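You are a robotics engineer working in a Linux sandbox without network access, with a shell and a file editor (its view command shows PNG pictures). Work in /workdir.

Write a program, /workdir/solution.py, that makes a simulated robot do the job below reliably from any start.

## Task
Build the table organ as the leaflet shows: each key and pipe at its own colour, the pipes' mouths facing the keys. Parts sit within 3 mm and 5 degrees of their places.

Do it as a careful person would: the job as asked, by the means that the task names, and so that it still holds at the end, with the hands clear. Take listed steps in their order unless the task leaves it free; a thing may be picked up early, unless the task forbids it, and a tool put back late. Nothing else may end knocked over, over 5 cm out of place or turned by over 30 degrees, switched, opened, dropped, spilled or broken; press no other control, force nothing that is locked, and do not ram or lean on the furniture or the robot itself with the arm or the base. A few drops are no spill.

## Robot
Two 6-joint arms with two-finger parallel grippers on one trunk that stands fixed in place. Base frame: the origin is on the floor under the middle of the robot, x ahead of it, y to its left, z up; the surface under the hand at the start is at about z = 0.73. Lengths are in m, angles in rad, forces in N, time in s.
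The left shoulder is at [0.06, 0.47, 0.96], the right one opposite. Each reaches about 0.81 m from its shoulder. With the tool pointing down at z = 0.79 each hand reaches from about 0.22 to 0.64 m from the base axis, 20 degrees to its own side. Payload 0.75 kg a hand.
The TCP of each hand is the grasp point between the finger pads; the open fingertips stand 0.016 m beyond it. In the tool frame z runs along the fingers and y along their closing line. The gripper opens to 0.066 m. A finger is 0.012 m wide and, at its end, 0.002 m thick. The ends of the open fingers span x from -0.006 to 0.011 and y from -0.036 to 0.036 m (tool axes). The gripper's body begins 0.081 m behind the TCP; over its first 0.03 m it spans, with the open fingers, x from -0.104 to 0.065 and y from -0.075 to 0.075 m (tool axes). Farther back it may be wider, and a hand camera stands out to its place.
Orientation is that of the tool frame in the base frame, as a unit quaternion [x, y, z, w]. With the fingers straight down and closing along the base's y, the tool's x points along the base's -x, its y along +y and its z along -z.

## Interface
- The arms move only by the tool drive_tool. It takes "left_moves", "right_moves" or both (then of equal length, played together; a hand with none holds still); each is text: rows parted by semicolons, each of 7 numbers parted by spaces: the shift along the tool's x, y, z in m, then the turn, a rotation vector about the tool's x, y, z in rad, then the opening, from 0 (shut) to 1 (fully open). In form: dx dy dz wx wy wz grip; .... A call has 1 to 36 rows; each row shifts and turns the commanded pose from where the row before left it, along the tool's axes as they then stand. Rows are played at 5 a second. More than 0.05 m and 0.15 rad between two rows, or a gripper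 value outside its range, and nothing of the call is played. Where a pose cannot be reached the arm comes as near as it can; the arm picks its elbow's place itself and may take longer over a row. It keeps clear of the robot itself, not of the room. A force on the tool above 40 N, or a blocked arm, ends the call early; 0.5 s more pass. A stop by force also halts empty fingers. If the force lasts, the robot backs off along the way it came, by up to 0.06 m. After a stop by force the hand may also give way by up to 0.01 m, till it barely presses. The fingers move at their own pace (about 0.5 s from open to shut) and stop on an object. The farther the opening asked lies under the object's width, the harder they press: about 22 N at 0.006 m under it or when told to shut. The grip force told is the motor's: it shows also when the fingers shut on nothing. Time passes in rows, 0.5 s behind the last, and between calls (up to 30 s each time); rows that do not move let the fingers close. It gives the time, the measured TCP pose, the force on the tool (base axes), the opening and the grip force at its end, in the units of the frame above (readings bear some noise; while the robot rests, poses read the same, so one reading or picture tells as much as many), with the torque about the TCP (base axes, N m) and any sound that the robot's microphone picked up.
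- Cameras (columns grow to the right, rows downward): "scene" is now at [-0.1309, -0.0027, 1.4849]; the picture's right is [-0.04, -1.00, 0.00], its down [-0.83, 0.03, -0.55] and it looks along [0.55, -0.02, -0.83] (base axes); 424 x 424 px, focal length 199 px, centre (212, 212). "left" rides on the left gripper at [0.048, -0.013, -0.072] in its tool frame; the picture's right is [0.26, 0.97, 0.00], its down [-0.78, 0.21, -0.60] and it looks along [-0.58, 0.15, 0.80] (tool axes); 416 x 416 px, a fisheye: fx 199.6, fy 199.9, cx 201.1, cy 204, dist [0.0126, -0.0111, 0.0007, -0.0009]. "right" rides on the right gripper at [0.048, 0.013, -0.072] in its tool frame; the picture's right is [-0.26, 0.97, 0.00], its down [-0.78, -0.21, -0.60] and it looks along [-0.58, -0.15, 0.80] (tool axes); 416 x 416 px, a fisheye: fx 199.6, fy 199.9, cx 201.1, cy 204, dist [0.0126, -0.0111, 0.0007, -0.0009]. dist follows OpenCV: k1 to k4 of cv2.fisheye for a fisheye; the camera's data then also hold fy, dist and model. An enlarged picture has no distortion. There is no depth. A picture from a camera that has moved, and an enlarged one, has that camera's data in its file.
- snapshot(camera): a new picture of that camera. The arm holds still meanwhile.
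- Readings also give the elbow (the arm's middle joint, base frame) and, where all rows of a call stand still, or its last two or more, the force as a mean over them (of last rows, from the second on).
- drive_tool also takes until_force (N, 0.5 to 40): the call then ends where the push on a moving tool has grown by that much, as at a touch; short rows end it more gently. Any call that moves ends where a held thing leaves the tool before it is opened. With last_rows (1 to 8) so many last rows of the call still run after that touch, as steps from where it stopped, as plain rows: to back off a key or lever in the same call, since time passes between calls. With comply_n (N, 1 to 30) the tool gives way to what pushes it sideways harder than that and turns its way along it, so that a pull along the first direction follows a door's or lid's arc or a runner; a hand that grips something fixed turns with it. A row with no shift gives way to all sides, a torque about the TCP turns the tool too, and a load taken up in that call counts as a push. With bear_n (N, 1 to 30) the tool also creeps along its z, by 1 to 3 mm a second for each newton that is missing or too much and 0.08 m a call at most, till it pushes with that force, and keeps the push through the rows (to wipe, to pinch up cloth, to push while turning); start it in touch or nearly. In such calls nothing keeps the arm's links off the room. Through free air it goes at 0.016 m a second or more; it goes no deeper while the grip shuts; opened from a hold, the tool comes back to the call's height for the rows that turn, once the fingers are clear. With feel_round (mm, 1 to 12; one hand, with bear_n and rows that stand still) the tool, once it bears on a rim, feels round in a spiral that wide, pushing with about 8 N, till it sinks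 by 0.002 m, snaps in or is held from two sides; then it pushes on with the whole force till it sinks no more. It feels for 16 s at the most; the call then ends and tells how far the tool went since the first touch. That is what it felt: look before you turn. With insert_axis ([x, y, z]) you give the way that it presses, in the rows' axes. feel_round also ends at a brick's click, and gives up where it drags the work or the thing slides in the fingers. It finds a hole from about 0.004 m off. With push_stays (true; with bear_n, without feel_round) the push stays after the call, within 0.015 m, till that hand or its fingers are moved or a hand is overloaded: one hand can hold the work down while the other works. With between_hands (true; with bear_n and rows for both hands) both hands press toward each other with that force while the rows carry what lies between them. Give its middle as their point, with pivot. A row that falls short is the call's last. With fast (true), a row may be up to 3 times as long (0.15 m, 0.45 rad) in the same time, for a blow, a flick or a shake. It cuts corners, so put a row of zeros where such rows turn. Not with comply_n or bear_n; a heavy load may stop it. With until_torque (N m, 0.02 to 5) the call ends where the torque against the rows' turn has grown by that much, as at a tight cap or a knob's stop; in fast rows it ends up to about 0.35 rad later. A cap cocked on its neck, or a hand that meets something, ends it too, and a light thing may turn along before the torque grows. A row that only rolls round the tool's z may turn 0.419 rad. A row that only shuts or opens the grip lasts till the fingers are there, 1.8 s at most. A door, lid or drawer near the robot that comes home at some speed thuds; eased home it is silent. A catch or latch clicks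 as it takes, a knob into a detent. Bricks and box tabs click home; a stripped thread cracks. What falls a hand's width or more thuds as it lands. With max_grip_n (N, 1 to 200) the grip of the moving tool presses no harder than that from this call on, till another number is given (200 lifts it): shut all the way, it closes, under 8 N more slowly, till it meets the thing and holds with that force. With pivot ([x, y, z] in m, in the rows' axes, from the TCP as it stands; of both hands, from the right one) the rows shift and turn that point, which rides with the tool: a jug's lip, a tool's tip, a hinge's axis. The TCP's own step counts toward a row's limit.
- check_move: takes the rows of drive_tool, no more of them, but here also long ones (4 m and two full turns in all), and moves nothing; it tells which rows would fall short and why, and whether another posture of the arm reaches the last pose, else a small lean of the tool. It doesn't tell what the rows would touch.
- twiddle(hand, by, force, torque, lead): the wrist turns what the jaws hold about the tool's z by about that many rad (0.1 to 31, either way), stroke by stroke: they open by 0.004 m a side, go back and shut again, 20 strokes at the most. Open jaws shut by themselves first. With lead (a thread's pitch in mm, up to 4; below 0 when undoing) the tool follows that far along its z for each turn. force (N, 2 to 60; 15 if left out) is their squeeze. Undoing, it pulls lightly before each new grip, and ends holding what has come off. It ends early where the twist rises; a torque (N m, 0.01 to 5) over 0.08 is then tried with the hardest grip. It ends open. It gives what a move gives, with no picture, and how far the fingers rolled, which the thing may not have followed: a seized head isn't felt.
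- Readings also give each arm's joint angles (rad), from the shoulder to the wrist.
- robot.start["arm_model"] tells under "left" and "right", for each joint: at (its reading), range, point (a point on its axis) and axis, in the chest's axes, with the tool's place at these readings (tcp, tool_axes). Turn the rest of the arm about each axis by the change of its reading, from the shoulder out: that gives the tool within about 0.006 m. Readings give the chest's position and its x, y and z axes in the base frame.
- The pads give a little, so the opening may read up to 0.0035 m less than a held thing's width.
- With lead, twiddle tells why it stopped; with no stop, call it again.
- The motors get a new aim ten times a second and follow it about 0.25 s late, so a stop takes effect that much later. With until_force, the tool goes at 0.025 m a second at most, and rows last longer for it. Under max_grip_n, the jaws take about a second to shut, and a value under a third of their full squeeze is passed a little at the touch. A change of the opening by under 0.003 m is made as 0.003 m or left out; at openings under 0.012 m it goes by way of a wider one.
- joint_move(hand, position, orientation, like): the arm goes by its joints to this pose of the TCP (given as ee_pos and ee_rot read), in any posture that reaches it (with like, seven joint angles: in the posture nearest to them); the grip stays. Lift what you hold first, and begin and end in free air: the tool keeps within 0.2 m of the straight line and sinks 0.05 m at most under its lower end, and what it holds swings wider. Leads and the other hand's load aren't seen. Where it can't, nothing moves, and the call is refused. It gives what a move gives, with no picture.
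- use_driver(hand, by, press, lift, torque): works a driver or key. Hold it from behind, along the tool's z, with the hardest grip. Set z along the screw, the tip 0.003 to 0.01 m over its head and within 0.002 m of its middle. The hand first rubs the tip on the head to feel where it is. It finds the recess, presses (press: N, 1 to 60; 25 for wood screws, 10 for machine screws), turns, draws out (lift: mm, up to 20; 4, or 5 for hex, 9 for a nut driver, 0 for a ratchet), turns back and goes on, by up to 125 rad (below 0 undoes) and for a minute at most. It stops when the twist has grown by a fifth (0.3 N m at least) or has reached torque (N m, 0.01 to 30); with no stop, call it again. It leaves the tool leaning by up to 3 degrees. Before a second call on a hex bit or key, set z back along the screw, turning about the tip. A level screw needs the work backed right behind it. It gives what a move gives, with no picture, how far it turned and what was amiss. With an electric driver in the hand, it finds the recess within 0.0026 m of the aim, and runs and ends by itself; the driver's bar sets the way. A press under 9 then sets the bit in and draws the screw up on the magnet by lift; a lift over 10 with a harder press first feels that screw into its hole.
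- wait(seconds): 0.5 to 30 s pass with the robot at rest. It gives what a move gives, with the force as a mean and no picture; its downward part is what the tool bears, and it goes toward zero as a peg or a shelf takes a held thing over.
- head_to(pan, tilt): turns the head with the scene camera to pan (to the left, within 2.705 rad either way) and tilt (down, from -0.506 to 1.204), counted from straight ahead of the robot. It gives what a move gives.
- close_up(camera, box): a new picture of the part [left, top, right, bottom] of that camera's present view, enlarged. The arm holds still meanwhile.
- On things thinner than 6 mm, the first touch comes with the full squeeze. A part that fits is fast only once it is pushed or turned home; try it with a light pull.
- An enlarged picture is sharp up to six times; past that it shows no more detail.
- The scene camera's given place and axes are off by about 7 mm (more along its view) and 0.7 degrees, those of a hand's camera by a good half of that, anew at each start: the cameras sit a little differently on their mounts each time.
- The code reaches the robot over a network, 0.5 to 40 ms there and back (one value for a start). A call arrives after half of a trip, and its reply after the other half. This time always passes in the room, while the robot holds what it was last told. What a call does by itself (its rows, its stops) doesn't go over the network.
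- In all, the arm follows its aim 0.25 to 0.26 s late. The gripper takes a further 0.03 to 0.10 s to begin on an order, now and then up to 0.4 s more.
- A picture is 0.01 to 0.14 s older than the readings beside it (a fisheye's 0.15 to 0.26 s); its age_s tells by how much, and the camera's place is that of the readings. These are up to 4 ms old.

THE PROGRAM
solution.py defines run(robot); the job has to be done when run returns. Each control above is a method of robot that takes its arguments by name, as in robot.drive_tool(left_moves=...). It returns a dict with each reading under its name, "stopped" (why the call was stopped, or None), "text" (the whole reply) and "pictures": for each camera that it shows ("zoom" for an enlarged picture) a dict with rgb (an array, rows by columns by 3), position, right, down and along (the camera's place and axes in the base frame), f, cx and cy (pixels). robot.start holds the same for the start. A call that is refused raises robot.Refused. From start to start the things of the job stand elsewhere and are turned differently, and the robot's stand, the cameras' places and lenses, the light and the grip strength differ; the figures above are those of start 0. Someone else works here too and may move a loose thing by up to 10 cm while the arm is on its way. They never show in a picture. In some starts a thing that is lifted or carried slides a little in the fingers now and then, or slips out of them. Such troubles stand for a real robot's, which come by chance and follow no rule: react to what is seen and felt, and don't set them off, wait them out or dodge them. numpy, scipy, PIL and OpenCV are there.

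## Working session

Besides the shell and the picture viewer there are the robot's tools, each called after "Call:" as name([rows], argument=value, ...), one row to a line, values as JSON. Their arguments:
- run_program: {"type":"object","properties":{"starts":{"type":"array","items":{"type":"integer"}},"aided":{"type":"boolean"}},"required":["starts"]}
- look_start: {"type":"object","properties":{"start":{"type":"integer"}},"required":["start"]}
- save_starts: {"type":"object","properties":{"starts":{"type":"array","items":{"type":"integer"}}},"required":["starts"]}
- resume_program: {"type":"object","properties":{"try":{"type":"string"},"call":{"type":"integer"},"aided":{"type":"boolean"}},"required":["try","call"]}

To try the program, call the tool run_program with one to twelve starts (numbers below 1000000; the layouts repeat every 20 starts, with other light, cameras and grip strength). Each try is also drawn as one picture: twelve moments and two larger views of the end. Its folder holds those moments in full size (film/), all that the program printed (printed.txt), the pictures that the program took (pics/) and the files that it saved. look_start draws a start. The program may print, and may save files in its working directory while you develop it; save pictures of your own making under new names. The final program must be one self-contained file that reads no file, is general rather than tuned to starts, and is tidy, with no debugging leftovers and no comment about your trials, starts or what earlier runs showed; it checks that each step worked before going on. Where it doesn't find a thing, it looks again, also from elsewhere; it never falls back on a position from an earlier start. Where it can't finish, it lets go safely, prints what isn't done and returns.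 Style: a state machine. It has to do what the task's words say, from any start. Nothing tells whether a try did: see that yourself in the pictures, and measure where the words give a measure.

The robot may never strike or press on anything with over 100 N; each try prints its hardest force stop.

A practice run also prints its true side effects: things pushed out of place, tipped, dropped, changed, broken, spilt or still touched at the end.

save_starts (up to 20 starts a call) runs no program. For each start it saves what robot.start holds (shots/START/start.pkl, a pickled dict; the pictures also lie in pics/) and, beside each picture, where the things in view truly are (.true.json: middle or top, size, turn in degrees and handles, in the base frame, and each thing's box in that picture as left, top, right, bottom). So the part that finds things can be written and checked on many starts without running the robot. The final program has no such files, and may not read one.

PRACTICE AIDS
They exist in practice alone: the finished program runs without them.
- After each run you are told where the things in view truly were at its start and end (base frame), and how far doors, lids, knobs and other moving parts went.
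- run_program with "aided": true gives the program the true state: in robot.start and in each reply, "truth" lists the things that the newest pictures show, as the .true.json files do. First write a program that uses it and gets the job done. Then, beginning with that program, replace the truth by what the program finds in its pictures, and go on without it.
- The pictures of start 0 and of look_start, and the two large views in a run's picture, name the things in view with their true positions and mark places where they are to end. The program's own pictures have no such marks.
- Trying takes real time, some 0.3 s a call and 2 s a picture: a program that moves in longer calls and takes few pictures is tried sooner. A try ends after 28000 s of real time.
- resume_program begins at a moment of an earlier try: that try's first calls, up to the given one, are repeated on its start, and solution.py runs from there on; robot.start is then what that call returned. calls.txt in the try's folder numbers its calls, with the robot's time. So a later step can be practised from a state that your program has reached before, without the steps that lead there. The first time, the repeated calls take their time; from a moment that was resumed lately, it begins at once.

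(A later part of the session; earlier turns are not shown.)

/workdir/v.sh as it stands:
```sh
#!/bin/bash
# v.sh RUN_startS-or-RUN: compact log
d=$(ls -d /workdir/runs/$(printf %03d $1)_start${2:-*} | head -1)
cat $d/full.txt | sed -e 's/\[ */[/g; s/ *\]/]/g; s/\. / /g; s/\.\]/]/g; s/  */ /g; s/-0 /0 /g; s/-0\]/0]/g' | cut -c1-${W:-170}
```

Call:
run_program(starts=[102,107,108,112,113,100,109,111,114,118,101,103])

```text
start 102: the program ran to its end; ended at 1424 s after 1443 calls; force stops 0; side effects: none; picture: runs/031_start102/film.png
truly, at the start (base frame, m): organ wind chest middle [0.482, 0.022, 0.769], turned -92.0 degrees; black key rail middle [0.259, 0.022, 0.748], turned -91.0 degrees; pipe rack board middle [0.342, 0.027, 0.75], turned -85.0 degrees; red organ key middle [0.532, -0.27, 0.738], turned -80.0 degrees; orange organ key middle [0.461, -0.406, 0.738], turned -96.0 degrees; yellow organ key middle [0.514, -0.485, 0.738], turned -178.0 degrees; green organ key middle [0.362, -0.231, 0.738], turned -106.0 degrees; teal organ key middle [0.278, -0.462, 0.738], turned 36.0 degrees; blue organ key middle [0.505, -0.341, 0.738], turned -114.0 degrees; purple organ key middle [0.378, -0.33, 0.738], turned -81.0 degrees; pink organ key middle [0.477, -0.203, 0.738], turned -100.0 degrees; red lipped organ pipe middle [0.55, 0.339, 0.841], turned -65.0 degrees; orange lipped organ pipe middle [0.515, 0.451, 0.833], turned -87.0 degrees; yellow lipped organ pipe middle [0.567, 0.284, 0.825], turned -68.0 degrees; green lipped organ pipe middle [0.532, 0.394, 0.821], turned -53.0 degrees; teal lipped organ pipe middle [0.463, 0.374, 0.815], turned -79.0 degrees
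truly, at the end (base frame, m): organ wind chest middle [0.482, 0.022, 0.769], turned -92.0 degrees; black key rail middle [0.475, 0.022, 0.805], turned -92.0 degrees; pipe rack board middle [0.539, 0.02, 0.806], turned -92.0 degrees; red organ key middle [0.448, 0.149, 0.804], turned -92.0 degrees; orange organ key middle [0.446, 0.113, 0.804], turned -92.0 degrees; yellow organ key middle [0.444, 0.078, 0.804], turned -92.0 degrees; green organ key middle [0.442, 0.04, 0.804], turned -92.0 degrees; teal organ key middle [0.442, 0.005, 0.804], turned -92.0 degrees; blue organ key middle [0.441, -0.031, 0.804], turned -92.0 degrees; purple organ key middle [0.438, -0.067, 0.804], turned -93.0 degrees; pink organ key middle [0.438, -0.103, 0.804], turned -92.0 degrees; red lipped organ pipe middle [0.542, 0.146, 0.891], turned -92.0 degrees; orange lipped organ pipe middle [0.54, 0.112, 0.883], turned -93.0 degrees; yellow lipped organ pipe middle [0.539, 0.074, 0.875], turned -93.0 degrees; green lipped organ pipe middle [0.538, 0.037, 0.872], turned -92.0 degrees; teal lipped organ pipe middle [0.537, 0.002, 0.865], turned -92.0 degrees
Setback: the red key can't be taken to its place as it is held.
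Setback: the orange key can't be taken to its place as it is held.
Setback: the yellow key isn't where it was.
Setback: the green pipe doesn't sit right.
Setback: the pink pipe doesn't go in.
The organ is built.

start 107: the program ran to its end; ended at 1318 s after 1343 calls; force stops 0; side effects: none; picture: runs/031_start107/film.png
truly, at the start (base frame, m): organ wind chest middle [0.507, -0.026, 0.769], turned -90.0 degrees; black key rail middle [0.269, -0.088, 0.748], turned -92.0 degrees; pipe rack board middle [0.333, 0.051, 0.75], turned -92.0 degrees; red organ key middle [0.539, -0.341, 0.738], turned -73.0 degrees; orange organ key middle [0.335, -0.45, 0.738], turned -168.0 degrees; yellow organ key middle [0.471, -0.484, 0.738], turned -147.0 degrees; green organ key middle [0.355, -0.179, 0.738], turned -77.0 degrees; teal organ key middle [0.407, -0.467, 0.738], turned 6.0 degrees; blue organ key middle [0.361, -0.283, 0.738], turned -112.0 degrees; purple organ key middle [0.414, -0.363, 0.738], turned -97.0 degrees; pink organ key middle [0.541, -0.261, 0.738], turned -93.0 degrees; red lipped organ pipe middle [0.558, 0.262, 0.841], turned -92.0 degrees; orange lipped organ pipe middle [0.579, 0.377, 0.833], turned -114.0 degrees; yellow lipped organ pipe middle [0.547, 0.205, 0.825], turned -95.0 degrees; green lipped organ pipe middle [0.568, 0.319, 0.821], turned -80.0 degrees; teal lipped organ pipe middle [0.497, 0.332, 0.815], turned -106.0 degrees
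truly, at the end (base frame, m): organ wind chest middle [0.507, -0.027, 0.769], turned -90.0 degrees; black key rail middle [0.499, -0.026, 0.805], turned 90.0 degrees; pipe rack board middle [0.563, -0.027, 0.806], turned -90.0 degrees; red organ key middle [0.468, 0.099, 0.804], turned -90.0 degrees; orange organ key middle [0.467, 0.064, 0.804], turned -90.0 degrees; yellow organ key middle [0.467, 0.027, 0.804], turned -90.0 degrees; green organ key middle [0.467, -0.008, 0.804], turned -90.0 degrees; teal organ key middle [0.467, -0.044, 0.804], turned -90.0 degrees; blue organ key middle [0.468, -0.08, 0.804], turned -90.0 degrees; purple organ key middle [0.466, -0.117, 0.804], turned -90.0 degrees; pink organ key middle [0.468, -0.153, 0.804], turned -90.0 degrees; red lipped organ pipe middle [0.561, 0.099, 0.891], turned -90.0 degrees; orange lipped organ pipe middle [0.561, 0.064, 0.883], turned -90.0 degrees; yellow lipped organ pipe middle [0.561, 0.027, 0.875], turned -90.0 degrees; green lipped organ pipe middle [0.562, -0.009, 0.872], turned -90.0 degrees; teal lipped organ pipe middle [0.562, -0.044, 0.865], turned -91.0 degrees
Setback: the red key can't be taken to its place as it is held.
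Setback: the green pipe doesn't go in.
The organ is built.

start 108: the program ran to its end; ended at 1193 s after 1233 calls; force stops 0; side effects: none; picture: runs/031_start108/film.png
truly, at the start (base frame, m): organ wind chest middle [0.44, -0.062, 0.769], turned -93.0 degrees; black key rail middle [0.222, 0.103, 0.748], turned -87.0 degrees; pipe rack board middle [0.287, -0.056, 0.75], turned -87.0 degrees; red organ key middle [0.494, -0.342, 0.738], turned -107.0 degrees; orange organ key middle [0.299, -0.406, 0.738], turned 112.0 degrees; yellow organ key middle [0.5, -0.5, 0.738], turned 36.0 degrees; green organ key middle [0.254, -0.293, 0.738], turned -75.0 degrees; teal organ key middle [0.296, -0.477, 0.738], turned -61.0 degrees; blue organ key middle [0.457, -0.403, 0.738], turned -79.0 degrees; purple organ key middle [0.36, -0.341, 0.738], turned -73.0 degrees; pink organ key middle [0.517, -0.281, 0.738], turned 75.0 degrees; red lipped organ pipe middle [0.439, 0.271, 0.841], turned -80.0 degrees; orange lipped organ pipe middle [0.436, 0.388, 0.833], turned -102.0 degrees; yellow lipped organ pipe middle [0.441, 0.213, 0.825], turned -83.0 degrees; green lipped organ pipe middle [0.437, 0.329, 0.821], turned -68.0 degrees; teal lipped organ pipe middle [0.365, 0.327, 0.815], turned -94.0 degrees
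truly, at the end (base frame, m): organ wind chest middle [0.44, -0.062, 0.769], turned -93.0 degrees; black key rail middle [0.433, -0.061, 0.805], turned -93.0 degrees; pipe rack board middle [0.497, -0.065, 0.806], turned 87.0 degrees; red organ key middle [0.408, 0.066, 0.804], turned -93.0 degrees; orange organ key middle [0.406, 0.03, 0.804], turned -93.0 degrees; yellow organ key middle [0.404, -0.006, 0.804], turned -93.0 degrees; green organ key middle [0.402, -0.041, 0.804], turned -93.0 degrees; teal organ key middle [0.399, -0.078, 0.804], turned -93.0 degrees; blue organ key middle [0.397, -0.114, 0.804], turned -93.0 degrees; purple organ key middle [0.397, -0.149, 0.804], turned -93.0 degrees; pink organ key middle [0.395, -0.185, 0.804], turned -93.0 degrees; red lipped organ pipe middle [0.501, 0.061, 0.891], turned -94.0 degrees; orange lipped organ pipe middle [0.5, 0.025, 0.883], turned -93.0 degrees; yellow lipped organ pipe middle [0.498, -0.011, 0.875], turned -93.0 degrees; green lipped organ pipe middle [0.496, -0.047, 0.872], turned -93.0 degrees; teal lipped organ pipe middle [0.494, -0.082, 0.865], turned -93.0 degrees
The organ is built.

start 112: the program ran to its end; ended at 1410 s after 1441 calls; force stops 0; side effects: none; picture: runs/031_start112/film.png
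truly, at the start (base frame, m): organ wind chest middle [0.526, -0.037, 0.769], turned -89.0 degrees; black key rail middle [0.318, 0.0, 0.748], turned -86.0 degrees; pipe rack board middle [0.38, 0.002, 0.75], turned -90.0 degrees; red organ key middle [0.542, -0.348, 0.738], turned -92.0 degrees; orange organ key middle [0.344, -0.412, 0.738], turned -69.0 degrees; yellow organ key middle [0.582, -0.556, 0.738], turned 53.0 degrees; green organ key middle [0.429, -0.282, 0.738], turned -50.0 degrees; teal organ key middle [0.463, -0.578, 0.738], turned 148.0 degrees; blue organ key middle [0.485, -0.47, 0.738], turned 147.0 degrees; purple organ key middle [0.357, -0.357, 0.738], turned -92.0 degrees; pink organ key middle [0.551, -0.278, 0.738], turned -96.0 degrees; red lipped organ pipe middle [0.604, 0.309, 0.841], turned -66.0 degrees; orange lipped organ pipe middle [0.571, 0.421, 0.833], turned -88.0 degrees; yellow lipped organ pipe middle [0.62, 0.253, 0.825], turned -69.0 degrees; green lipped organ pipe middle [0.587, 0.364, 0.821], turned -54.0 degrees; teal lipped organ pipe middle [0.518, 0.345, 0.815], turned -80.0 degrees
truly, at the end (base frame, m): organ wind chest middle [0.526, -0.037, 0.769], turned -89.0 degrees; black key rail middle [0.518, -0.036, 0.805], turned -89.0 degrees; pipe rack board middle [0.582, -0.036, 0.806], turned -89.0 degrees; red organ key middle [0.484, 0.088, 0.804], turned -89.0 degrees; orange organ key middle [0.485, 0.053, 0.804], turned -89.0 degrees; yellow organ key middle [0.485, 0.017, 0.804], turned -89.0 degrees; green organ key middle [0.485, -0.019, 0.804], turned -89.0 degrees; teal organ key middle [0.486, -0.056, 0.804], turned -89.0 degrees; blue organ key middle [0.487, -0.092, 0.804], turned -89.0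 degrees; purple organ key middle [0.487, -0.128, 0.804], turned -89.0 degrees; pink organ key middle [0.489, -0.163, 0.804], turned -89.0 degrees; red lipped organ pipe middle [0.578, 0.091, 0.891], turned -88.0 degrees; orange lipped organ pipe middle [0.579, 0.054, 0.883], turned -89.0 degrees; yellow lipped organ pipe middle [0.58, 0.018, 0.875], turned -88.0 degrees; green lipped organ pipe middle [0.58, -0.018, 0.872], turned -88.0 degrees; teal lipped organ pipe middle [0.581, -0.054, 0.865], turned -90.0 degrees
Setback: the red key isn't where it was.
Setback: the right arm was stopped: stopped (right hand): the held thing left the tool; the commanded pose is now the measured one.
Setback: the red key can't be taken to its place as it is held.
Setback: the right arm was stopped: stopped in row 7 (right hand): the held thing left the tool; the commanded pose is now the measured one.
The organ is built.

start 113: the program ran to its end; ended at 1345 s after 1386 calls; force stops 0; side effects: none; picture: runs/031_start113/film.png
truly, at the start (base frame, m): organ wind chest middle [0.461, -0.056, 0.769], turned -90.0 degrees; black key rail middle [0.275, -0.03, 0.748], turned -93.0 degrees; pipe rack board middle [0.335, -0.059, 0.75], turned -90.0 degrees; red organ key middle [0.502, -0.338, 0.738], turned -74.0 degrees; orange organ key middle [0.35, -0.406, 0.738], turned -79.0 degrees; yellow organ key middle [0.547, -0.533, 0.738], turned 140.0 degrees; green organ key middle [0.382, -0.277, 0.738], turned -91.0 degrees; teal organ key middle [0.438, -0.516, 0.738], turned -99.0 degrees; blue organ key middle [0.483, -0.387, 0.738], turned -93.0 degrees; purple organ key middle [0.325, -0.347, 0.738], turned -82.0 degrees; pink organ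 key middle [0.545, -0.281, 0.738], turned -78.0 degrees; red lipped organ pipe middle [0.585, 0.275, 0.841], turned -56.0 degrees; orange lipped organ pipe middle [0.533, 0.379, 0.833], turned -78.0 degrees; yellow lipped organ pipe middle [0.61, 0.223, 0.825], turned -59.0 degrees; green lipped organ pipe middle [0.559, 0.327, 0.821], turned -44.0 degrees; teal lipped organ pipe middle [0.494, 0.295, 0.815], turned -70.0 degrees
truly, at the end (base frame, m): organ wind chest middle [0.461, -0.056, 0.769], turned -90.0 degrees; black key rail middle [0.453, -0.055, 0.805], turned -90.0 degrees; pipe rack board middle [0.517, -0.056, 0.806], turned -90.0 degrees; red organ key middle [0.42, 0.069, 0.804], turned -90.0 degrees; orange organ key middle [0.421, 0.035, 0.804], turned -90.0 degrees; yellow organ key middle [0.421, -0.001, 0.804], turned -90.0 degrees; green organ key middle [0.421, -0.038, 0.804], turned -90.0 degrees; teal organ key middle [0.421, -0.074, 0.804], turned -90.0 degrees; blue organ key middle [0.421, -0.109, 0.804], turned -90.0 degrees; purple organ key middle [0.42, -0.146, 0.804], turned -90.0 degrees; pink organ key middle [0.42, -0.183, 0.804], turned -90.0 degrees; red lipped organ pipe middle [0.515, 0.071, 0.891], turned -91.0 degrees; orange lipped organ pipe middle [0.516, 0.035, 0.883], turned -90.0 degrees; yellow lipped organ pipe middle [0.515, -0.002, 0.875], turned -89.0 degrees; green lipped organ pipe middle [0.516, -0.038, 0.872], turned -90.0 degrees; teal lipped organ pipe middle [0.515, -0.073, 0.865], turned -90.0 degrees
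Setback: the yellow pipe doesn't sit right.
Setback: the red pipe doesn't sit right.
The organ is built.

start 100: the program ran to its end; ended at 3133 s after 2984 calls; force stops 1, the hardest at 40 N; side effects: none; picture: runs/031_start100/film.png
truly, at the start (base frame, m): organ wind chest middle [0.497, -0.026, 0.769], turned 87.0 degrees; black key rail middle [0.271, 0.009, 0.748], turned -91.0 degrees; pipe rack board middle [0.358, -0.001, 0.75], turned -95.0 degrees; red organ key middle [0.597, -0.285, 0.738], turned -168.0 degrees; orange organ key middle [0.373, -0.339, 0.738], turned -80.0 degrees; yellow organ key middle [0.498, -0.514, 0.738], turned -172.0 degrees; green organ key middle [0.317, -0.236, 0.738], turned -97.0 degrees; teal organ key middle [0.336, -0.468, 0.738], turned -174.0 degrees; blue organ key middle [0.466, -0.332, 0.738], turned 154.0 degrees; purple organ key middle [0.333, -0.287, 0.738], turned -88.0 degrees; pink organ key middle [0.488, -0.251, 0.738], turned -85.0 degrees; red lipped organ pipe middle [0.448, 0.271, 0.841], turned -81.0 degrees; orange lipped organ pipe middle [0.445, 0.388, 0.833], turned -103.0 degrees; yellow lipped organ pipe middle [0.449, 0.213, 0.825], turned -84.0 degrees; green lipped organ pipe middle [0.447, 0.329, 0.821], turned -69.0 degrees; teal lipped organ pipe middle [0.374, 0.328, 0.815], turned -95.0 degrees
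truly, at the end (base frame, m): organ wind chest middle [0.496, -0.029, 0.769], turned 88.0 degrees; black key rail middle [0.504, -0.03, 0.805], turned -92.0 degrees; pipe rack board middle [0.38, -0.528, 0.746], turned -171.0 degrees; red organ key middle [0.53, -0.156, 0.804], turned 88.0 degrees; orange organ key middle [0.532, -0.121, 0.804], turned 87.0 degrees; yellow organ key middle [0.534, -0.084, 0.804], turned 87.0 degrees; green organ key middle [0.534, -0.05, 0.804], turned 87.0 degrees; teal organ key middle [0.537, -0.014, 0.804], turned 88.0 degrees; blue organ key middle [0.537, 0.023, 0.804], turned 87.0 degrees; purple organ key middle [0.539, 0.06, 0.804], turned 88.0 degrees; pink organ key middle [0.541, 0.095, 0.804], turned 89.0 degrees; red lipped organ pipe middle [0.412, -0.175, 0.887], turned 75.0 degrees; orange lipped organ pipe middle [0.413, -0.139, 0.878], turned 75.0 degrees; yellow lipped organ pipe middle [0.309, -0.292, 0.742], turned 175.0 degrees; green lipped organ pipe middle [0.441, -0.044, 0.872], turned 87.0 degrees; teal lipped organ pipe middle [0.468, -0.407, 0.741], turned 121.0 degrees
Setback: the pink key can't be taken to its place as it is held.
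Setback: the pipe rack doesn't go in.
Setback: the pipe rack doesn't go in.
Setback: the pipe rack isn't where it was.
Setback: the pipe rack isn't where it was.
Setback: the pipe rack isn't where it was.
Setback: the red pipe doesn't sit right.
Setback: the red pipe doesn't sit right.
Setback: the red pipe doesn't sit right.
Setback: the red pipe doesn't sit right.
Setback: the orange pipe doesn't sit right.
Setback: the orange pipe isn't where it was.
Not in place: pipe rack, red pipe, orange pipe, yellow pipe, teal pipe, blue pipe.

start 109: the program ran to its end; ended at 1727 s after 1599 calls; force stops 0; side effects: none; picture: runs/031_start109/film.png
truly, at the start (base frame, m): organ wind chest middle [0.617, -0.064, 0.769], turned 8.0 degrees; black key rail middle [0.315, -0.192, 0.748], turned -95.0 degrees; pipe rack board middle [0.398, -0.116, 0.75], turned -91.0 degrees; red organ key middle [0.632, -0.419, 0.738], turned -69.0 degrees; orange organ key middle [0.369, -0.506, 0.738], turned 97.0 degrees; yellow organ key middle [0.612, -0.662, 0.738], turned 167.0 degrees; green organ key middle [0.354, -0.396, 0.738], turned -73.0 degrees; teal organ key middle [0.376, -0.577, 0.738], turned 57.0 degrees; blue organ key middle [0.516, -0.585, 0.738], turned -36.0 degrees; purple organ key middle [0.43, -0.452, 0.738], turned -93.0 degrees; pink organ key middle [0.607, -0.278, 0.738], turned 90.0 degrees; red lipped organ pipe middle [0.545, 0.199, 0.841], turned -73.0 degrees; orange lipped organ pipe middle [0.527, 0.315, 0.833], turned -95.0 degrees; yellow lipped organ pipe middle [0.553, 0.142, 0.825], turned -76.0 degrees; green lipped organ pipe middle [0.536, 0.256, 0.821], turned -61.0 degrees; teal lipped organ pipe middle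 [0.465, 0.246, 0.815], turned -87.0 degrees
truly, at the end (base frame, m): organ wind chest middle [0.44, -0.032, 0.769], turned 1.0 degrees; black key rail middle [0.441, -0.04, 0.805], turned 1.0 degrees; pipe rack board middle [0.438, 0.024, 0.806], turned -178.0 degrees; red organ key middle [0.316, -0.075, 0.804], turned 2.0 degrees; orange organ key middle [0.352, -0.075, 0.804], turned 2.0 degrees; yellow organ key middle [0.387, -0.073, 0.804], turned 1.0 degrees; green organ key middle [0.423, -0.072, 0.804], turned 1.0 degrees; teal organ key middle [0.46, -0.071, 0.804], turned 2.0 degrees; blue organ key middle [0.496, -0.07, 0.804], turned 2.0 degrees; purple organ key middle [0.532, -0.07, 0.804], turned 2.0 degrees; pink organ key middle [0.568, -0.068, 0.804], turned 2.0 degrees; red lipped organ pipe middle [0.313, 0.019, 0.891], turned 2.0 degrees; orange lipped organ pipe middle [0.349, 0.02, 0.883], turned 1.0 degrees; yellow lipped organ pipe middle [0.385, 0.02, 0.875], turned 1.0 degrees; green lipped organ pipe middle [0.421, 0.022, 0.872], turned 2.0 degrees; teal lipped organ pipe middle [0.457, 0.023, 0.865], turned 1.0 degrees
Setback: the right arm was stopped: stopped in row 7 (right hand): the held thing left the tool; the commanded pose is now the measured one.
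Setback: the right arm was stopped: stopped in row 6 (right hand): the held thing left the tool; the commanded pose is now the measured one.
Setback: the pink key can't be taken to its place as it is held.
Setback: the yellow pipe doesn't sit right.
Setback: no hand can reach the yellow pipe.
The organ is built.

start 111: the program ran to its end; ended at 1713 s after 1757 calls; force stops 0; side effects: none; picture: runs/031_start111/film.png
truly, at the start (base frame, m): organ wind chest middle [0.545, 0.056, 0.769], turned -92.0 degrees; black key rail middle [0.3, 0.068, 0.748], turned -90.0 degrees; pipe rack board middle [0.391, 0.055, 0.75], turned -87.0 degrees; red organ key middle [0.556, -0.237, 0.738], turned -89.0 degrees; orange organ key middle [0.381, -0.287, 0.738], turned -85.0 degrees; yellow organ key middle [0.507, -0.414, 0.738], turned 50.0 degrees; green organ key middle [0.429, -0.174, 0.738], turned 118.0 degrees; teal organ key middle [0.348, -0.392, 0.738], turned 169.0 degrees; blue organ key middle [0.492, -0.339, 0.738], turned -98.0 degrees; purple organ key middle [0.425, -0.242, 0.738], turned -83.0 degrees; pink organ key middle [0.568, -0.175, 0.738], turned -75.0 degrees; red lipped organ pipe middle [0.474, 0.353, 0.841], turned -105.0 degrees; orange lipped organ pipe middle [0.52, 0.46, 0.833], turned -127.0 degrees; yellow lipped organ pipe middle [0.451, 0.3, 0.825], turned -108.0 degrees; green lipped organ pipe middle [0.497, 0.406, 0.821], turned -93.0 degrees; teal lipped organ pipe middle [0.431, 0.435, 0.815], turned -119.0 degrees
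truly, at the end (base frame, m): organ wind chest middle [0.524, 0.049, 0.769], turned -100.0 degrees; black key rail middle [0.515, 0.05, 0.805], turned -100.0 degrees; pipe rack board middle [0.578, 0.039, 0.806], turned -100.0 degrees; red organ key middle [0.507, 0.18, 0.804], turned -100.0 degrees; orange organ key middle [0.499, 0.145, 0.804], turned -100.0 degrees; yellow organ key middle [0.494, 0.109, 0.804], turned -100.0 degrees; green organ key middle [0.488, 0.074, 0.804], turned -100.0 degrees; teal organ key middle [0.482, 0.038, 0.804], turned -100.0 degrees; blue organ key middle [0.476, 0.003, 0.804], turned -100.0 degrees; purple organ key middle [0.469, -0.032, 0.804], turned -100.0 degrees; pink organ key middle [0.461, -0.068, 0.804], turned -100.0 degrees; red lipped organ pipe middle [0.597, 0.159, 0.891], turned -87.0 degrees; orange lipped organ pipe middle [0.594, 0.124, 0.883], turned -103.0 degrees; yellow lipped organ pipe middle [0.586, 0.093, 0.875], turned -100.0 degrees; green lipped organ pipe middle [0.58, 0.057, 0.872], turned -101.0 degrees; teal lipped organ pipe middle [0.573, 0.022, 0.865], turned -100.0 degrees
Setback: the red key can't be taken to its place as it is held.
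Setback: the yellow key doesn't go in.
Setback: the red pipe doesn't sit right.
Setback: no hand can reach the red pipe.
Setback: no hand can reach the red pipe.
Setback: no hand can reach the red pipe.
Setback: the red pipe isn't where it was.
Setback: the orange pipe doesn't sit right.
Setback: no hand can reach the orange pipe.
Setback: no hand can reach the orange pipe.
Setback: the orange pipe isn't where it was.
Setback: no hand can reach the orange pipe.
Not in place: red pipe, orange pipe.

start 114: the program ran to its end; ended at 1556 s after 1534 calls; force stops 0; side effects: none; picture: runs/031_start114/film.png
truly, at the start (base frame, m): organ wind chest middle [0.551, 0.0, 0.769], turned 156.0 degrees; black key rail middle [0.24, 0.034, 0.748], turned -92.0 degrees; pipe rack board middle [0.299, -0.08, 0.75], turned -92.0 degrees; red organ key middle [0.464, -0.342, 0.738], turned -96.0 degrees; orange organ key middle [0.25, -0.441, 0.738], turned 176.0 degrees; yellow organ key middle [0.457, -0.453, 0.738], turned 95.0 degrees; green organ key middle [0.275, -0.28, 0.738], turned -84.0 degrees; teal organ key middle [0.441, -0.534, 0.738], turned 73.0 degrees; blue organ key middle [0.432, -0.397, 0.738], turned -89.0 degrees; purple organ key middle [0.246, -0.326, 0.738], turned -91.0 degrees; pink organ key middle [0.375, -0.218, 0.738], turned -30.0 degrees; red lipped organ pipe middle [0.402, 0.3, 0.841], turned -70.0 degrees; orange lipped organ pipe middle [0.377, 0.414, 0.833], turned -92.0 degrees; yellow lipped organ pipe middle [0.414, 0.244, 0.825], turned -73.0 degrees; green lipped organ pipe middle [0.39, 0.357, 0.821], turned -58.0 degrees; teal lipped organ pipe middle [0.319, 0.343, 0.815], turned -84.0 degrees
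truly, at the end (base frame, m): organ wind chest middle [0.477, 0.025, 0.769], turned 163.0 degrees; black key rail middle [0.48, 0.032, 0.805], turned -17.0 degrees; pipe rack board middle [0.461, -0.029, 0.806], turned -17.0 degrees; red organ key middle [0.61, 0.027, 0.804], turned 163.0 degrees; orange organ key middle [0.575, 0.037, 0.804], turned 163.0 degrees; yellow organ key middle [0.541, 0.048, 0.804], turned 163.0 degrees; green organ key middle [0.505, 0.057, 0.804], turned 163.0 degrees; teal organ key middle [0.472, 0.067, 0.804], turned 163.0 degrees; blue organ key middle [0.437, 0.078, 0.804], turned 163.0 degrees; purple organ key middle [0.403, 0.089, 0.804], turned 163.0 degrees; pink organ key middle [0.368, 0.1, 0.804], turned 163.0 degrees; red lipped organ pipe middle [0.583, -0.064, 0.891], turned 163.0 degrees; orange lipped organ pipe middle [0.548, -0.053, 0.883], turned 163.0 degrees; yellow lipped organ pipe middle [0.514, -0.043, 0.875], turned 163.0 degrees; green lipped organ pipe middle [0.479, -0.032, 0.872], turned 163.0 degrees; teal lipped organ pipe middle [0.444, -0.022, 0.865], turned 163.0 degrees
Setback: the red key can't be taken to its place as it is held.
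Setback: the orange pipe doesn't sit right.
Setback: the green pipe isn't where it was.
Setback: the green pipe isn't to be seen.
The organ is built.

start 118: the program ran to its end; ended at 1683 s after 1277 calls; force stops 0; side effects: none; picture: runs/031_start118/film.png
truly, at the start (base frame, m): organ wind chest middle [0.529, -0.015, 0.769], turned -177.0 degrees; black key rail middle [0.215, 0.072, 0.748], turned -89.0 degrees; pipe rack board middle [0.302, -0.027, 0.75], turned -95.0 degrees; red organ key middle [0.549, -0.377, 0.738], turned 10.0 degrees; orange organ key middle [0.246, -0.388, 0.738], turned -117.0 degrees; yellow organ key middle [0.423, -0.531, 0.738], turned -125.0 degrees; green organ key middle [0.269, -0.292, 0.738], turned -134.0 degrees; teal organ key middle [0.313, -0.526, 0.738], turned 21.0 degrees; blue organ key middle [0.443, -0.394, 0.738], turned -73.0 degrees; purple organ key middle [0.392, -0.334, 0.738], turned 96.0 degrees; pink organ key middle [0.45, -0.236, 0.738], turned -125.0 degrees; red lipped organ pipe middle [0.548, 0.215, 0.841], turned -57.0 degrees; orange lipped organ pipe middle [0.5, 0.321, 0.833], turned -79.0 degrees; yellow lipped organ pipe middle [0.573, 0.163, 0.825], turned -60.0 degrees; green lipped organ pipe middle [0.524, 0.268, 0.821], turned -45.0 degrees; teal lipped organ pipe middle [0.459, 0.239, 0.815], turned -71.0 degrees
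truly, at the end (base frame, m): organ wind chest middle [0.531, -0.013, 0.769], turned -176.0 degrees; black key rail middle [0.531, -0.006, 0.805], turned -176.0 degrees; pipe rack board middle [0.535, -0.069, 0.806], turned 4.0 degrees; red organ key middle [0.549, -0.377, 0.738], turned 10.0 degrees; orange organ key middle [0.246, -0.388, 0.738], turned -117.0 degrees; yellow organ key middle [0.423, -0.531, 0.738], turned -125.0 degrees; green organ key middle [0.269, -0.292, 0.738], turned -134.0 degrees; teal organ key middle [0.511, 0.025, 0.804], turned -177.0 degrees; blue organ key middle [0.475, 0.024, 0.804], turned -177.0 degrees; purple organ key middle [0.439, 0.021, 0.804], turned -177.0 degrees; pink organ key middle [0.404, 0.019, 0.804], turned -177.0 degrees; red lipped organ pipe middle [0.661, -0.06, 0.891], turned -177.0 degrees; orange lipped organ pipe middle [0.624, -0.063, 0.883], turned -176.0 degrees; yellow lipped organ pipe middle [0.588, -0.064, 0.875], turned -176.0 degrees; green lipped organ pipe middle [0.552, -0.066, 0.872], turned -176.0 degrees; teal lipped organ pipe middle [0.517, -0.069, 0.865], turned -177.0 degrees
Setback: there is no room to put the pipe rack down.
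Setback: there is no room to put the pipe rack down.
Setback: there is no room to put the pipe rack down.
Setback: no hand can reach the place of the red key.
Setback: no hand can reach the place of the red key.
Setback: no hand can reach the place of the red key.
Setback: no hand can reach the place of the red key.
Setback: no hand can reach the place of the red key.
Setback: no hand can reach the place of the orange key.
Setback: no hand can reach the place of the orange key.
Setback: no hand can reach the place of the orange key.
Setback: no hand can reach the place of the orange key.
Not in place: red key, orange key, yellow key, green key.

start 101: the program ran to its end; ended at 1334 s after 1381 calls; force stops 0; side effects: none; picture: runs/031_start101/film.png
truly, at the start (base frame, m): organ wind chest middle [0.45, -0.051, 0.769], turned -89.0 degrees; black key rail middle [0.224, 0.056, 0.748], turned -91.0 degrees; pipe rack board middle [0.282, 0.026, 0.75], turned -92.0 degrees; red organ key middle [0.457, -0.342, 0.738], turned -75.0 degrees; orange organ key middle [0.286, -0.421, 0.738], turned -82.0 degrees; yellow organ key middle [0.483, -0.553, 0.738], turned 108.0 degrees; green organ key middle [0.249, -0.194, 0.738], turned -91.0 degrees; teal organ key middle [0.303, -0.5, 0.738], turned 90.0 degrees; blue organ key middle [0.435, -0.399, 0.738], turned -101.0 degrees; purple organ key middle [0.33, -0.268, 0.738], turned -84.0 degrees; pink organ key middle [0.451, -0.284, 0.738], turned -105.0 degrees; red lipped organ pipe middle [0.517, 0.313, 0.841], turned -54.0 degrees; orange lipped organ pipe middle [0.462, 0.416, 0.833], turned -76.0 degrees; yellow lipped organ pipe middle [0.545, 0.262, 0.825], turned -57.0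 degrees; green lipped organ pipe middle [0.49, 0.364, 0.821], turned -42.0 degrees; teal lipped organ pipe middle [0.426, 0.33, 0.815], turned -68.0 degrees
truly, at the end (base frame, m): organ wind chest middle [0.451, -0.052, 0.769], turned -89.0 degrees; black key rail middle [0.443, -0.052, 0.805], turned 91.0 degrees; pipe rack board middle [0.508, -0.05, 0.806], turned -89.0 degrees; red organ key middle [0.408, 0.073, 0.804], turned -89.0 degrees; orange organ key middle [0.411, 0.038, 0.804], turned -89.0 degrees; yellow organ key middle [0.411, 0.002, 0.804], turned -89.0 degrees; green organ key middle [0.411, -0.034, 0.804], turned -89.0 degrees; teal organ key middle [0.411, -0.071, 0.804], turned -89.0 degrees; blue organ key middle [0.412, -0.106, 0.804], turned -90.0 degrees; purple organ key middle [0.412, -0.143, 0.804], turned -90.0 degrees; pink organ key middle [0.412, -0.179, 0.804], turned -90.0 degrees; red lipped organ pipe middle [0.504, 0.075, 0.891], turned -89.0 degrees; orange lipped organ pipe middle [0.505, 0.039, 0.883], turned -89.0 degrees; yellow lipped organ pipe middle [0.505, 0.003, 0.875], turned -89.0 degrees; green lipped organ pipe middle [0.506, -0.033, 0.872], turned -89.0 degrees; teal lipped organ pipe middle [0.506, -0.069, 0.865], turned -89.0 degrees
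Setback: the red key doesn't go in.
Setback: the pink pipe doesn't go in.
Setback: the blue pipe doesn't sit right.
The organ is built.

start 103: the program ran to its end; ended at 1372 s after 1380 calls; force stops 0; side effects: none; picture: runs/031_start103/film.png
truly, at the start (base frame, m): organ wind chest middle [0.487, 0.013, 0.769], turned -91.0 degrees; black key rail middle [0.278, -0.01, 0.748], turned -89.0 degrees; pipe rack board middle [0.358, 0.013, 0.75], turned -90.0 degrees; red organ key middle [0.454, -0.296, 0.738], turned -92.0 degrees; orange organ key middle [0.347, -0.377, 0.738], turned -63.0 degrees; yellow organ key middle [0.491, -0.453, 0.738], turned 158.0 degrees; green organ key middle [0.325, -0.222, 0.738], turned 110.0 degrees; teal organ key middle [0.286, -0.492, 0.738], turned 144.0 degrees; blue organ key middle [0.562, -0.329, 0.738], turned -117.0 degrees; purple organ key middle [0.301, -0.294, 0.738], turned -73.0 degrees; pink organ key middle [0.562, -0.229, 0.738], turned 3.0 degrees; red lipped organ pipe middle [0.471, 0.332, 0.841], turned -74.0 degrees; orange lipped organ pipe middle [0.455, 0.448, 0.833], turned -96.0 degrees; yellow lipped organ pipe middle [0.479, 0.275, 0.825], turned -77.0 degrees; green lipped organ pipe middle [0.463, 0.389, 0.821], turned -62.0 degrees; teal lipped organ pipe middle [0.391, 0.38, 0.815], turned -88.0 degrees
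truly, at the end (base frame, m): organ wind chest middle [0.487, 0.013, 0.769], turned -91.0 degrees; black key rail middle [0.48, 0.013, 0.805], turned -91.0 degrees; pipe rack board middle [0.543, 0.012, 0.806], turned -91.0 degrees; red organ key middle [0.448, 0.14, 0.804], turned -91.0 degrees; orange organ key middle [0.449, 0.104, 0.804], turned -91.0 degrees; yellow organ key middle [0.447, 0.067, 0.804], turned -90.0 degrees; green organ key middle [0.447, 0.031, 0.804], turned -90.0 degrees; teal organ key middle [0.448, -0.005, 0.804], turned -91.0 degrees; blue organ key middle [0.448, -0.041, 0.804], turned -91.0 degrees; purple organ key middle [0.447, -0.076, 0.804], turned -91.0 degrees; pink organ key middle [0.447, -0.112, 0.804], turned -90.0 degrees; red lipped organ pipe middle [0.544, 0.139, 0.891], turned -90.0 degrees; orange lipped organ pipe middle [0.543, 0.103, 0.883], turned -91.0 degrees; yellow lipped organ pipe middle [0.543, 0.067, 0.875], turned -90.0 degrees; green lipped organ pipe middle [0.543, 0.03, 0.872], turned -91.0 degrees; teal lipped organ pipe middle [0.542, -0.006, 0.865], turned -91.0 degrees
Setback: the green key doesn't go in.
Setback: the yellow pipe doesn't go in.
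The organ is built.
```

```bash
cd /workdir && cat v2.sh; grep -n "pipe rack" runs/031_start100/full.txt | head -5 | cut -c1-100; awk '/pipe rack:/{f=1} f' runs/031_start100/full.txt | head -90 | cut -c1-210
```

```text
#!/bin/bash
# v2.sh RUN START: terse log
W=400 /workdir/v.sh $1 $2 | grep -vE "^ [0-9]+ \[|onchest.*[0-9] $" | sed -E 's/ q\[[^]]*\]//g; s/ cost/ c/g; s/tip//g; s/right \[/R[/g; s/left \[/L[/g; s/; the commanded pose.*//; s/ x\[[^]]* (-?)[0-9.]+\]/ x\1/g; s/gap/g/g; s/joint_move it found.*//; s/ off \[.*//' | cut -c1-${W:-130}
110:[643 598s] pipe rack: right tip[-36.   0.  31.] z[-0.5  0.  -0.9] x[-0.9  0.   0.5] q[1.  0.8 1.
123:Setback: the pipe rack doesn't go in.
133:Setback: the pipe rack doesn't go in.
135:   nofit 770 pipe rack 0.50 226
136:Setback: the pipe rack isn't where it was.
[643 598s] pipe rack: right tip[-36.   0.  31.] z[-0.5  0.  -0.9] x[-0.9  0.   0.5] q[1.  0.8 1.4 0.5 0.5 2.2] gap16 cost0.20
  closed [659] w30.9 off [-0.3  0.5 -0.2  0.2  0.1 -0.2]
  next [662] right tip[-36.  -0.  31.] z[-0.5 -0.  -0.9] x[-0.9 -0.   0.5] q[0.8 0.8 1.2 0.5 0.8 2.1] gap14 cost1.02
   667 [-2.9 -0.3 31.9] [-2.9  0.8 31.1] rot [-0.2  0.1 -0.2] 0.73 0.73 1.00 0.59 
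   672 [ 1.2 -3.3 22.9] [ 1.2 -3.5 20.1] rot [0.6 0.5 0. ] 0.75 0.75 1.00 0.57 
   677 [ 0.  -0.2 14.1] [ 0.   1.3 14.6] rot [ 0.  -0.1 -0.3] 0.76 0.76 0.94 0.59 
   682 [ 0.6 -0.8 15.8] [ 0.6 -1.9 14.4] rot [-0.   0.2  0.2] 0.76 0.76 0.99 0.57 
   687 [ 0.4  0.2 15.2] [ 0.4  1.8 16.1] rot [ 0.1 -0.2 -0.3] 0.76 0.75 0.94 0.58 
   692 [ 0.1  0.1 15.2] [ 0.1 -1.7 13. ] rot [-0.   0.4  0.3] 0.77 0.77 0.99 0.57 
   697 [ 0.   0.5 14.9] [ 0.  -0.1 15.4] rot [-0.1 -0.1  0.1] 0.77 0.77 1.00 0.56 
   701 [ 3.3 -1.5 19. ] [  5.4  -3.9 -17.3] rot [0.1 6.6 0.4] 0.78 0.78 0.99 0.64 
   706 [-1.8 -1.8 19.8] [  0.7  -2.8 -20. ] rot [1.2 7.2 0.1] 0.78 0.78 0.97 0.61 
   711 [-7.2 -5.  19.7] [ -4.5   4.2 -20.5] rot [ 1.9  7.3 -1.8] 0.76 0.76 0.98 0.58 
Setback: the pipe rack doesn't go in.
  next [712] right tip[-37.  -0.  24.] z[-0.5  0.  -0.9] x[-0.9  0.   0.5] q[0.8 0.8 1.1 0.4 0.8 2.2] gap14 cost3.72
   717 [-0.4  4.9 30.8] [-0.4  1.7 31.6] rot [-0.1 -0.1  0.6] 0.72 0.72 0.93 0.56 
   722 [ 0.4  0.8 19.9] [ 0.4  1.7 19.4] rot [-0.   0.1 -0.2] 0.74 0.74 0.95 0.56 
   727 [ 0.   0.8 14.3] [ 0.   0.4 14.1] rot [-0.3  0.   0.1] 0.75 0.75 1.00 0.57 
   732 [-0.4 -1.1 15.4] [-0.4 -0.7 15.1] rot [ 0.   0.1 -0.1] 0.74 0.74 1.00 0.56 
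   737 [-0.   0.8 15. ] [-0.   0.  14.1] rot [-0.   0.2  0.1] 0.75 0.75 1.00 0.57 
   741 [ 4.5 -2.7 19.6] [  6.8  -1.  -19.2] rot [ 0.4  7.  -0.3] 0.79 0.79 1.00 0.65 
   746 [-0.3 -2.4 19.5] [  2.2  -1.  -19.7] rot [ 1.6  7.1 -0.4] 0.77 0.78 0.99 0.60 
   751 [-2.7 -9.8 20.2] [  0.3   6.1 -19.9] rot [ 3.9  7.2 -3.1] 0.74 0.75 1.00 0.52 
Setback: the pipe rack doesn't go in.
  next [752] right tip[-39.   0.  13.] z[-0.4  0.  -0.9] x[-0.9  0.   0.4] q[0.9 0.2 1.8 0.1 0.7 2.6] gap14 cost0.42 | left tip[-72.   0.  31.] z[ 0.7  0.  -0.7] x[0.7 0.  0.7] q[0.9 0.5 1.4 0.8 0.8 1.8] gap14 
   nofit 770 pipe rack 0.50 226
Setback: the pipe rack isn't where it was.
  next [773] right tip[-39.  -0.  13.] z[-0.4  0.  -0.9] x[-0.9  0.   0.4] q[ 1.   0.2  2.4  0.4 -0.6  1.5] gap14 cost0.41 | left tip[-72.   0.  32.] z[ 0.8  0.  -0.6] x[-0.6  0.  -0.8] q[ 1.3  0.5  1.7 -2.1  0
  REFUSED 775 joint_move it found no way there; nothing moved
Setback: the pipe rack isn't where it was.
  next [789] right tip[-39.  -0.  13.] z[-0.4  0.  -0.9] x[-0.9  0.   0.4] q[ 0.5  0.3  2.1  2.3  0.5 -0.7] gap14 cost0.42 | left tip[-72.   0.  32.] z[ 0.8  0.  -0.6] x[0.6 0.  0.8] q[ 1.2  0.7  1.3 -1.6  0.7 
  REFUSED 790 joint_move it found no way there; nothing moved
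  REFUSED 792 joint_move it found no way there; nothing moved
  REFUSED 792 joint_move it found no way there; nothing moved
   nofit 805 pipe rack 0.46 194
Setback: the pipe rack isn't where it was.
  set down [823] [ 333.19 -211.71  802.25]
survey [832] missing [] chest [496.35 -25.59] 87.6
   onchest 833 key rail [ 0.3 -0.3 -0.3  0.1 -0.   0. ] 0.89/184 0.87/178 
[836 865s] red pipe: left tip[  0.   0. 190.] z[ 0.  0. -1.] x[-1.  0.  0.] q[ 0.5  0.3  1.5 -0.   1.3 -0.9] gap16 cost0.05
  closed [851] w24.8 off [-0.6  0.   0.2 -0.1  0.2  0.1]
  next [854] left tip[  1.  -0. 190.] z[-0.  0. -1.] x[-1.  0.  0.] q[0.7 0.4 1.4 0.5 1.3 1.9] gap14 cost0.57 | right tip[  0.   0. 153.] z[ 0.9  0.  -0.4] x[0.4 0.  0.9] q[1.  0.5 1.4 0.6 0.7 2.5] gap14 cost0.
  closed [882] w24.8 off [ 0.9  0.1  0.8 -0.4  0.1 -0.2]
  next [890] right tip[  1.  -0. 153.] z[ 0.9 -0.  -0.4] x[0.4 0.  0.9] q[0.3 0.3 1.9 1.4 1.  1. ] gap14 cost0.98
   896 [-2.3  1.5 59. ] [-2.1  1.2 59. ] rot [0.7 0.5 0.1] 1.00 0.92 0.85 0.95 
   901 [ 0.3  2.  48. ] [ 0.3  1.9 48. ] rot [ 0.3 -0.   0.7] 1.00 0.91 0.86 0.93 
   906 [-0.4 -1.  45.2] [-0.3 -0.9 45.2] rot [-0.2  0.1 -0.4] 1.00 0.89 0.83 0.93 
   910 [-0.8 -0.5  0. ] [-0.7 -0.7  0. ] rot [ 0.3  0.3 -0.2] 1.00 0.89 0.92 0.93 
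   nofit 914 red pipe 0.46 77
   onchest 914 red pipe [-1.2 -0.1  3.2  3.9  9.3 -6.5] 0.46/77 0.87/132 BAD
   onchest 920 red pipe [-0.7  0.5  0.8  4.1 10.2 -5.3] 0.13/12 0.79/103 BAD
Setback: the red pipe doesn't sit right.
survey [923] missing [] chest [496.35 -25.6 ] 87.6
[926 961s] red pipe: right tip[  0.   0. 172.] z[ 0.3  0.  -0.9] x[-0.9  0.  -0.3] q[ 0.7  0.6  1.1  0.2  1.4 -0.8] gap16 cost0.18
  closed [949] w25.0 off [ 0.6 -0.   2.  -0.1  0.1  0.2]
  next [952] right tip[ -1.   0. 171.] z[ 0.3  0.  -0.9] x[-0.9  0.  -0.3] q[ 0.6  0.3  1.4  0.3  1.2 -1. ] gap14 cost0.62
   956 [ 0.1  1.  61.8] [ 0.2  0.8 61.8] rot [0.4 0.1 0. ] 0.81 0.83 0.90 0.97 
   961 [ 1.6  0.7 49.6] [ 1.5  0.8 49.6] rot [-0.1 -0.2 -0. ] 1.00 0.86 0.90 0.92 
   966 [-0.3  0.2 45.5] [-0.3  0.3 45.5] rot [-0. -0.  0.] 0.84 0.82 0.91 0.97 
   970 [-0.1 -0.2  0.5] [-0.1 -0.4  0.5] rot [ 0.3  0.1 -0.1] 0.72 0.72 0.85 0.90 
   nofit 974 red pipe 0.44 64
   onchest 974 red pipe [-1.4  0.1  1.8  3.8 10.  -5.8] 0.44/64 0.67/98 BAD
   onchest 981 red pipe [-0.8  0.5  0.6  4.2 10.2 -5.8] 0.13/15 0.80/104 BAD
Setback: the red pipe doesn't sit right.
survey [984] missing [] chest [496.35 -25.59] 87.6
[987 1014s] red pipe: right tip[  0.   0. 193.] z[ 0.  -0.6 -0.8] x[ 0.   0.8 -0.6] q[ 0.9  0.5  1.2 -0.6  1.4  1.1] gap16 cost0.17
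  closed [1005] w24.8 off [ 0.8  0.4  0.3 -0.3  0.1 -0.3]
  next [1008] right tip[  0.   1. 192.] z[-0.  -0.6 -0.8] x[ 0.   0.8 -0.6] q[ 0.9  0.2  1.6 -0.6  1.   1.2] gap14 cost0.68
   1012 [ 1.5  2.4 61.1] [ 1.4  2.2 61.1] rot [ 0.4 -0.2 -0.1] 1.00 0.89 0.98 0.91 
   1016 [-0.3  0.1 48.7] [-0.3  0.1 48.7] rot [ 0.1 -0.  -0.2] 1.00 0.88 0.97 0.89 
   1021 [ 0.6 -0.3 45.3] [ 0.6 -0.3 45.3] rot [-0.1 -0.1 -0. ] 0.99 0.90 0.98 0.85 
   1025 [0.1 0.1 0.7] [0.2 0.  0.7] rot [0.1 0.1 0.1] 1.00 0.91 0.97 0.82 
   onchest 1029 red pipe [  0.1  -0.6   0.8 -10.4  -2.1   1.4] 0.16/21 0.92/95 BAD
   nofit 1035 red pipe 0.39 53
   onchest 1035 red pipe [ -0.1  -1.9  -1.1 -10.3  -2.3   1.8] 0.39/53 0.95/118 BAD
Setback: the red pipe doesn't sit right.
survey [1038] missing [] chest [496.34 -25.64] 87.6
[1041 1062s] red pipe: right tip[  0.   0. 192.] z[ 0.3  0.  -0.9] x[-0.9  0.  -0.3] q[ 0.7  0.1  1.7  0.2  0.9 -1. ] gap16 cost0.09
  closed [1057] w25.0 off [ 0.3 -0.   0.2 -0.4  0.1 -0.7]
  next [1060] right tip[ -1.   0. 192.] z[ 0.3  0.  -0.9] x[-0.9  0.  -0.3] q[ 0.6  0.3  1.4  0.3  1.2 -1. ] gap14 cost0.60
   1064 [-0.3  1.8 61.9] [-0.1  1.6 61.9] rot [0.3 0.3 0.3] 1.00 0.87 0.92 0.95 
   1069 [ 0.1  1.  45.8] [ 0.3  1.  45.8] rot [0.  0.3 0.1] 0.84 0.82 0.90 0.95 
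   1074 [ 0.6 -0.8 45.6] [ 0.6 -0.7 45.6] rot [-0.1 -0.  -0.1] 0.84 0.85 0.90 0.95 
   1078 [-0.3  0.1  0.7] [-0.3 -0.   0.7] rot [ 0.2 -0.1 -0.1] 0.83 0.83 0.86 0.89 
   onchest 1082 red pipe [-0.9  0.5  0.7  2.7 -9.4  1.5] 0.17/17 0.99/72 BAD
   onchest 1088 red pipe [ 0.9 -0.6 -0.3  2.8 -9.9  2.1] 0.20/18 0.93/134 BAD
Setback: the red pipe doesn't sit right.
survey [1091] missing [] chest [496.22 -25.68] 87.6
[1094 1109s] red pipe: right tip[  0.   0. 192.] z[ 0.  -0.3 -0.9] x[ 0.   0.9 -0.3] q[ 0.7  0.2  1.6 -0.1  1.   0.7] gap16 cost0.09
  closed [1110] w24.8 off [-0.8 -0.5 -0.9 -0.1  0.1  0.1]
```

```bash
cd /workdir && head -24 runs/031_start118/full.txt | cut -c1-230
```

```text
   nofit 15 teal key 0.44 40
   nofit 15 teal key 0.45 39
   nofit 15 teal key 0.44 40
   nofit 15 teal key 0.45 39
   nofit 15 purple pipe 0.44 36
   nofit 15 purple pipe 0.35 28
survey [15] missing [] chest [529.22   1.94] -175.8
calibrated [71] [array([-13., -12.,  10.,  16., -18.,  38.]), array([ -5.,  -2.,  -2.,  30., -33., -27.])] [array([-0.3, -0.8,  6. ,  0.6, -0.1,  8.7]), array([ 0.6, -0.6, -0. , -1.2, -2.7,  3. ])] [ 4.5 -4.6 13.7 -7.9  8.9 -1.6] 
   nofit 74 orange key 0.46 34
   nofit 74 orange key 0.46 34
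   nofit 74 orange key 0.46 34
   nofit 74 orange key 0.46 34
   nofit 74 purple pipe 0.38 29
   nofit 74 purple pipe 0.31 24
survey [74] missing [] chest [535.12 -10.85] -176.1
pull [74] right tip[170.  56.  -7.] z[ 0.  0. -1.] x[-0.  1.  0.] q[ 0.9  0.7  1.4  0.   1.1 -0.7] gap7 cost0.18 [-110.67    1.89]
aside [74] key rail left tip[ 0.  0. 25.] z[ 0.  -0.2 -1. ] x[-1.  0. -0.] q[ 1.1  0.6  1.7  0.2  0.9 -0.6] gap16 cost0.75
  closed [90] w31.9 off [-0.6 -0.1  0.2 -0.3 -0.   0.2]
  set down [103] [423.86 429.12 815.1 ]
survey [109] missing [] chest [535.11 -10.84] -176.1
pull [109] right tip[170.  56.  -7.] z[ 0.  0. -1.] x[-0.  1.  0.] q[ 0.9  0.7  1.4  0.   1.1 -0.7] gap7 cost0.18 [-110.67    1.88]
aside [109] pipe rack left tip[ 0.  0. 28.] z[ 0.  0. -1.] x[-1.  0.  0.] q[ 1.1  0.9  1.1 -0.   1.2  2.6] gap16 cost0.00
  closed [123] w30.9 off [-0.5  0.7  0.8 -0.   0.   0.1]
Setback: there is no room to put the pipe rack down.
```

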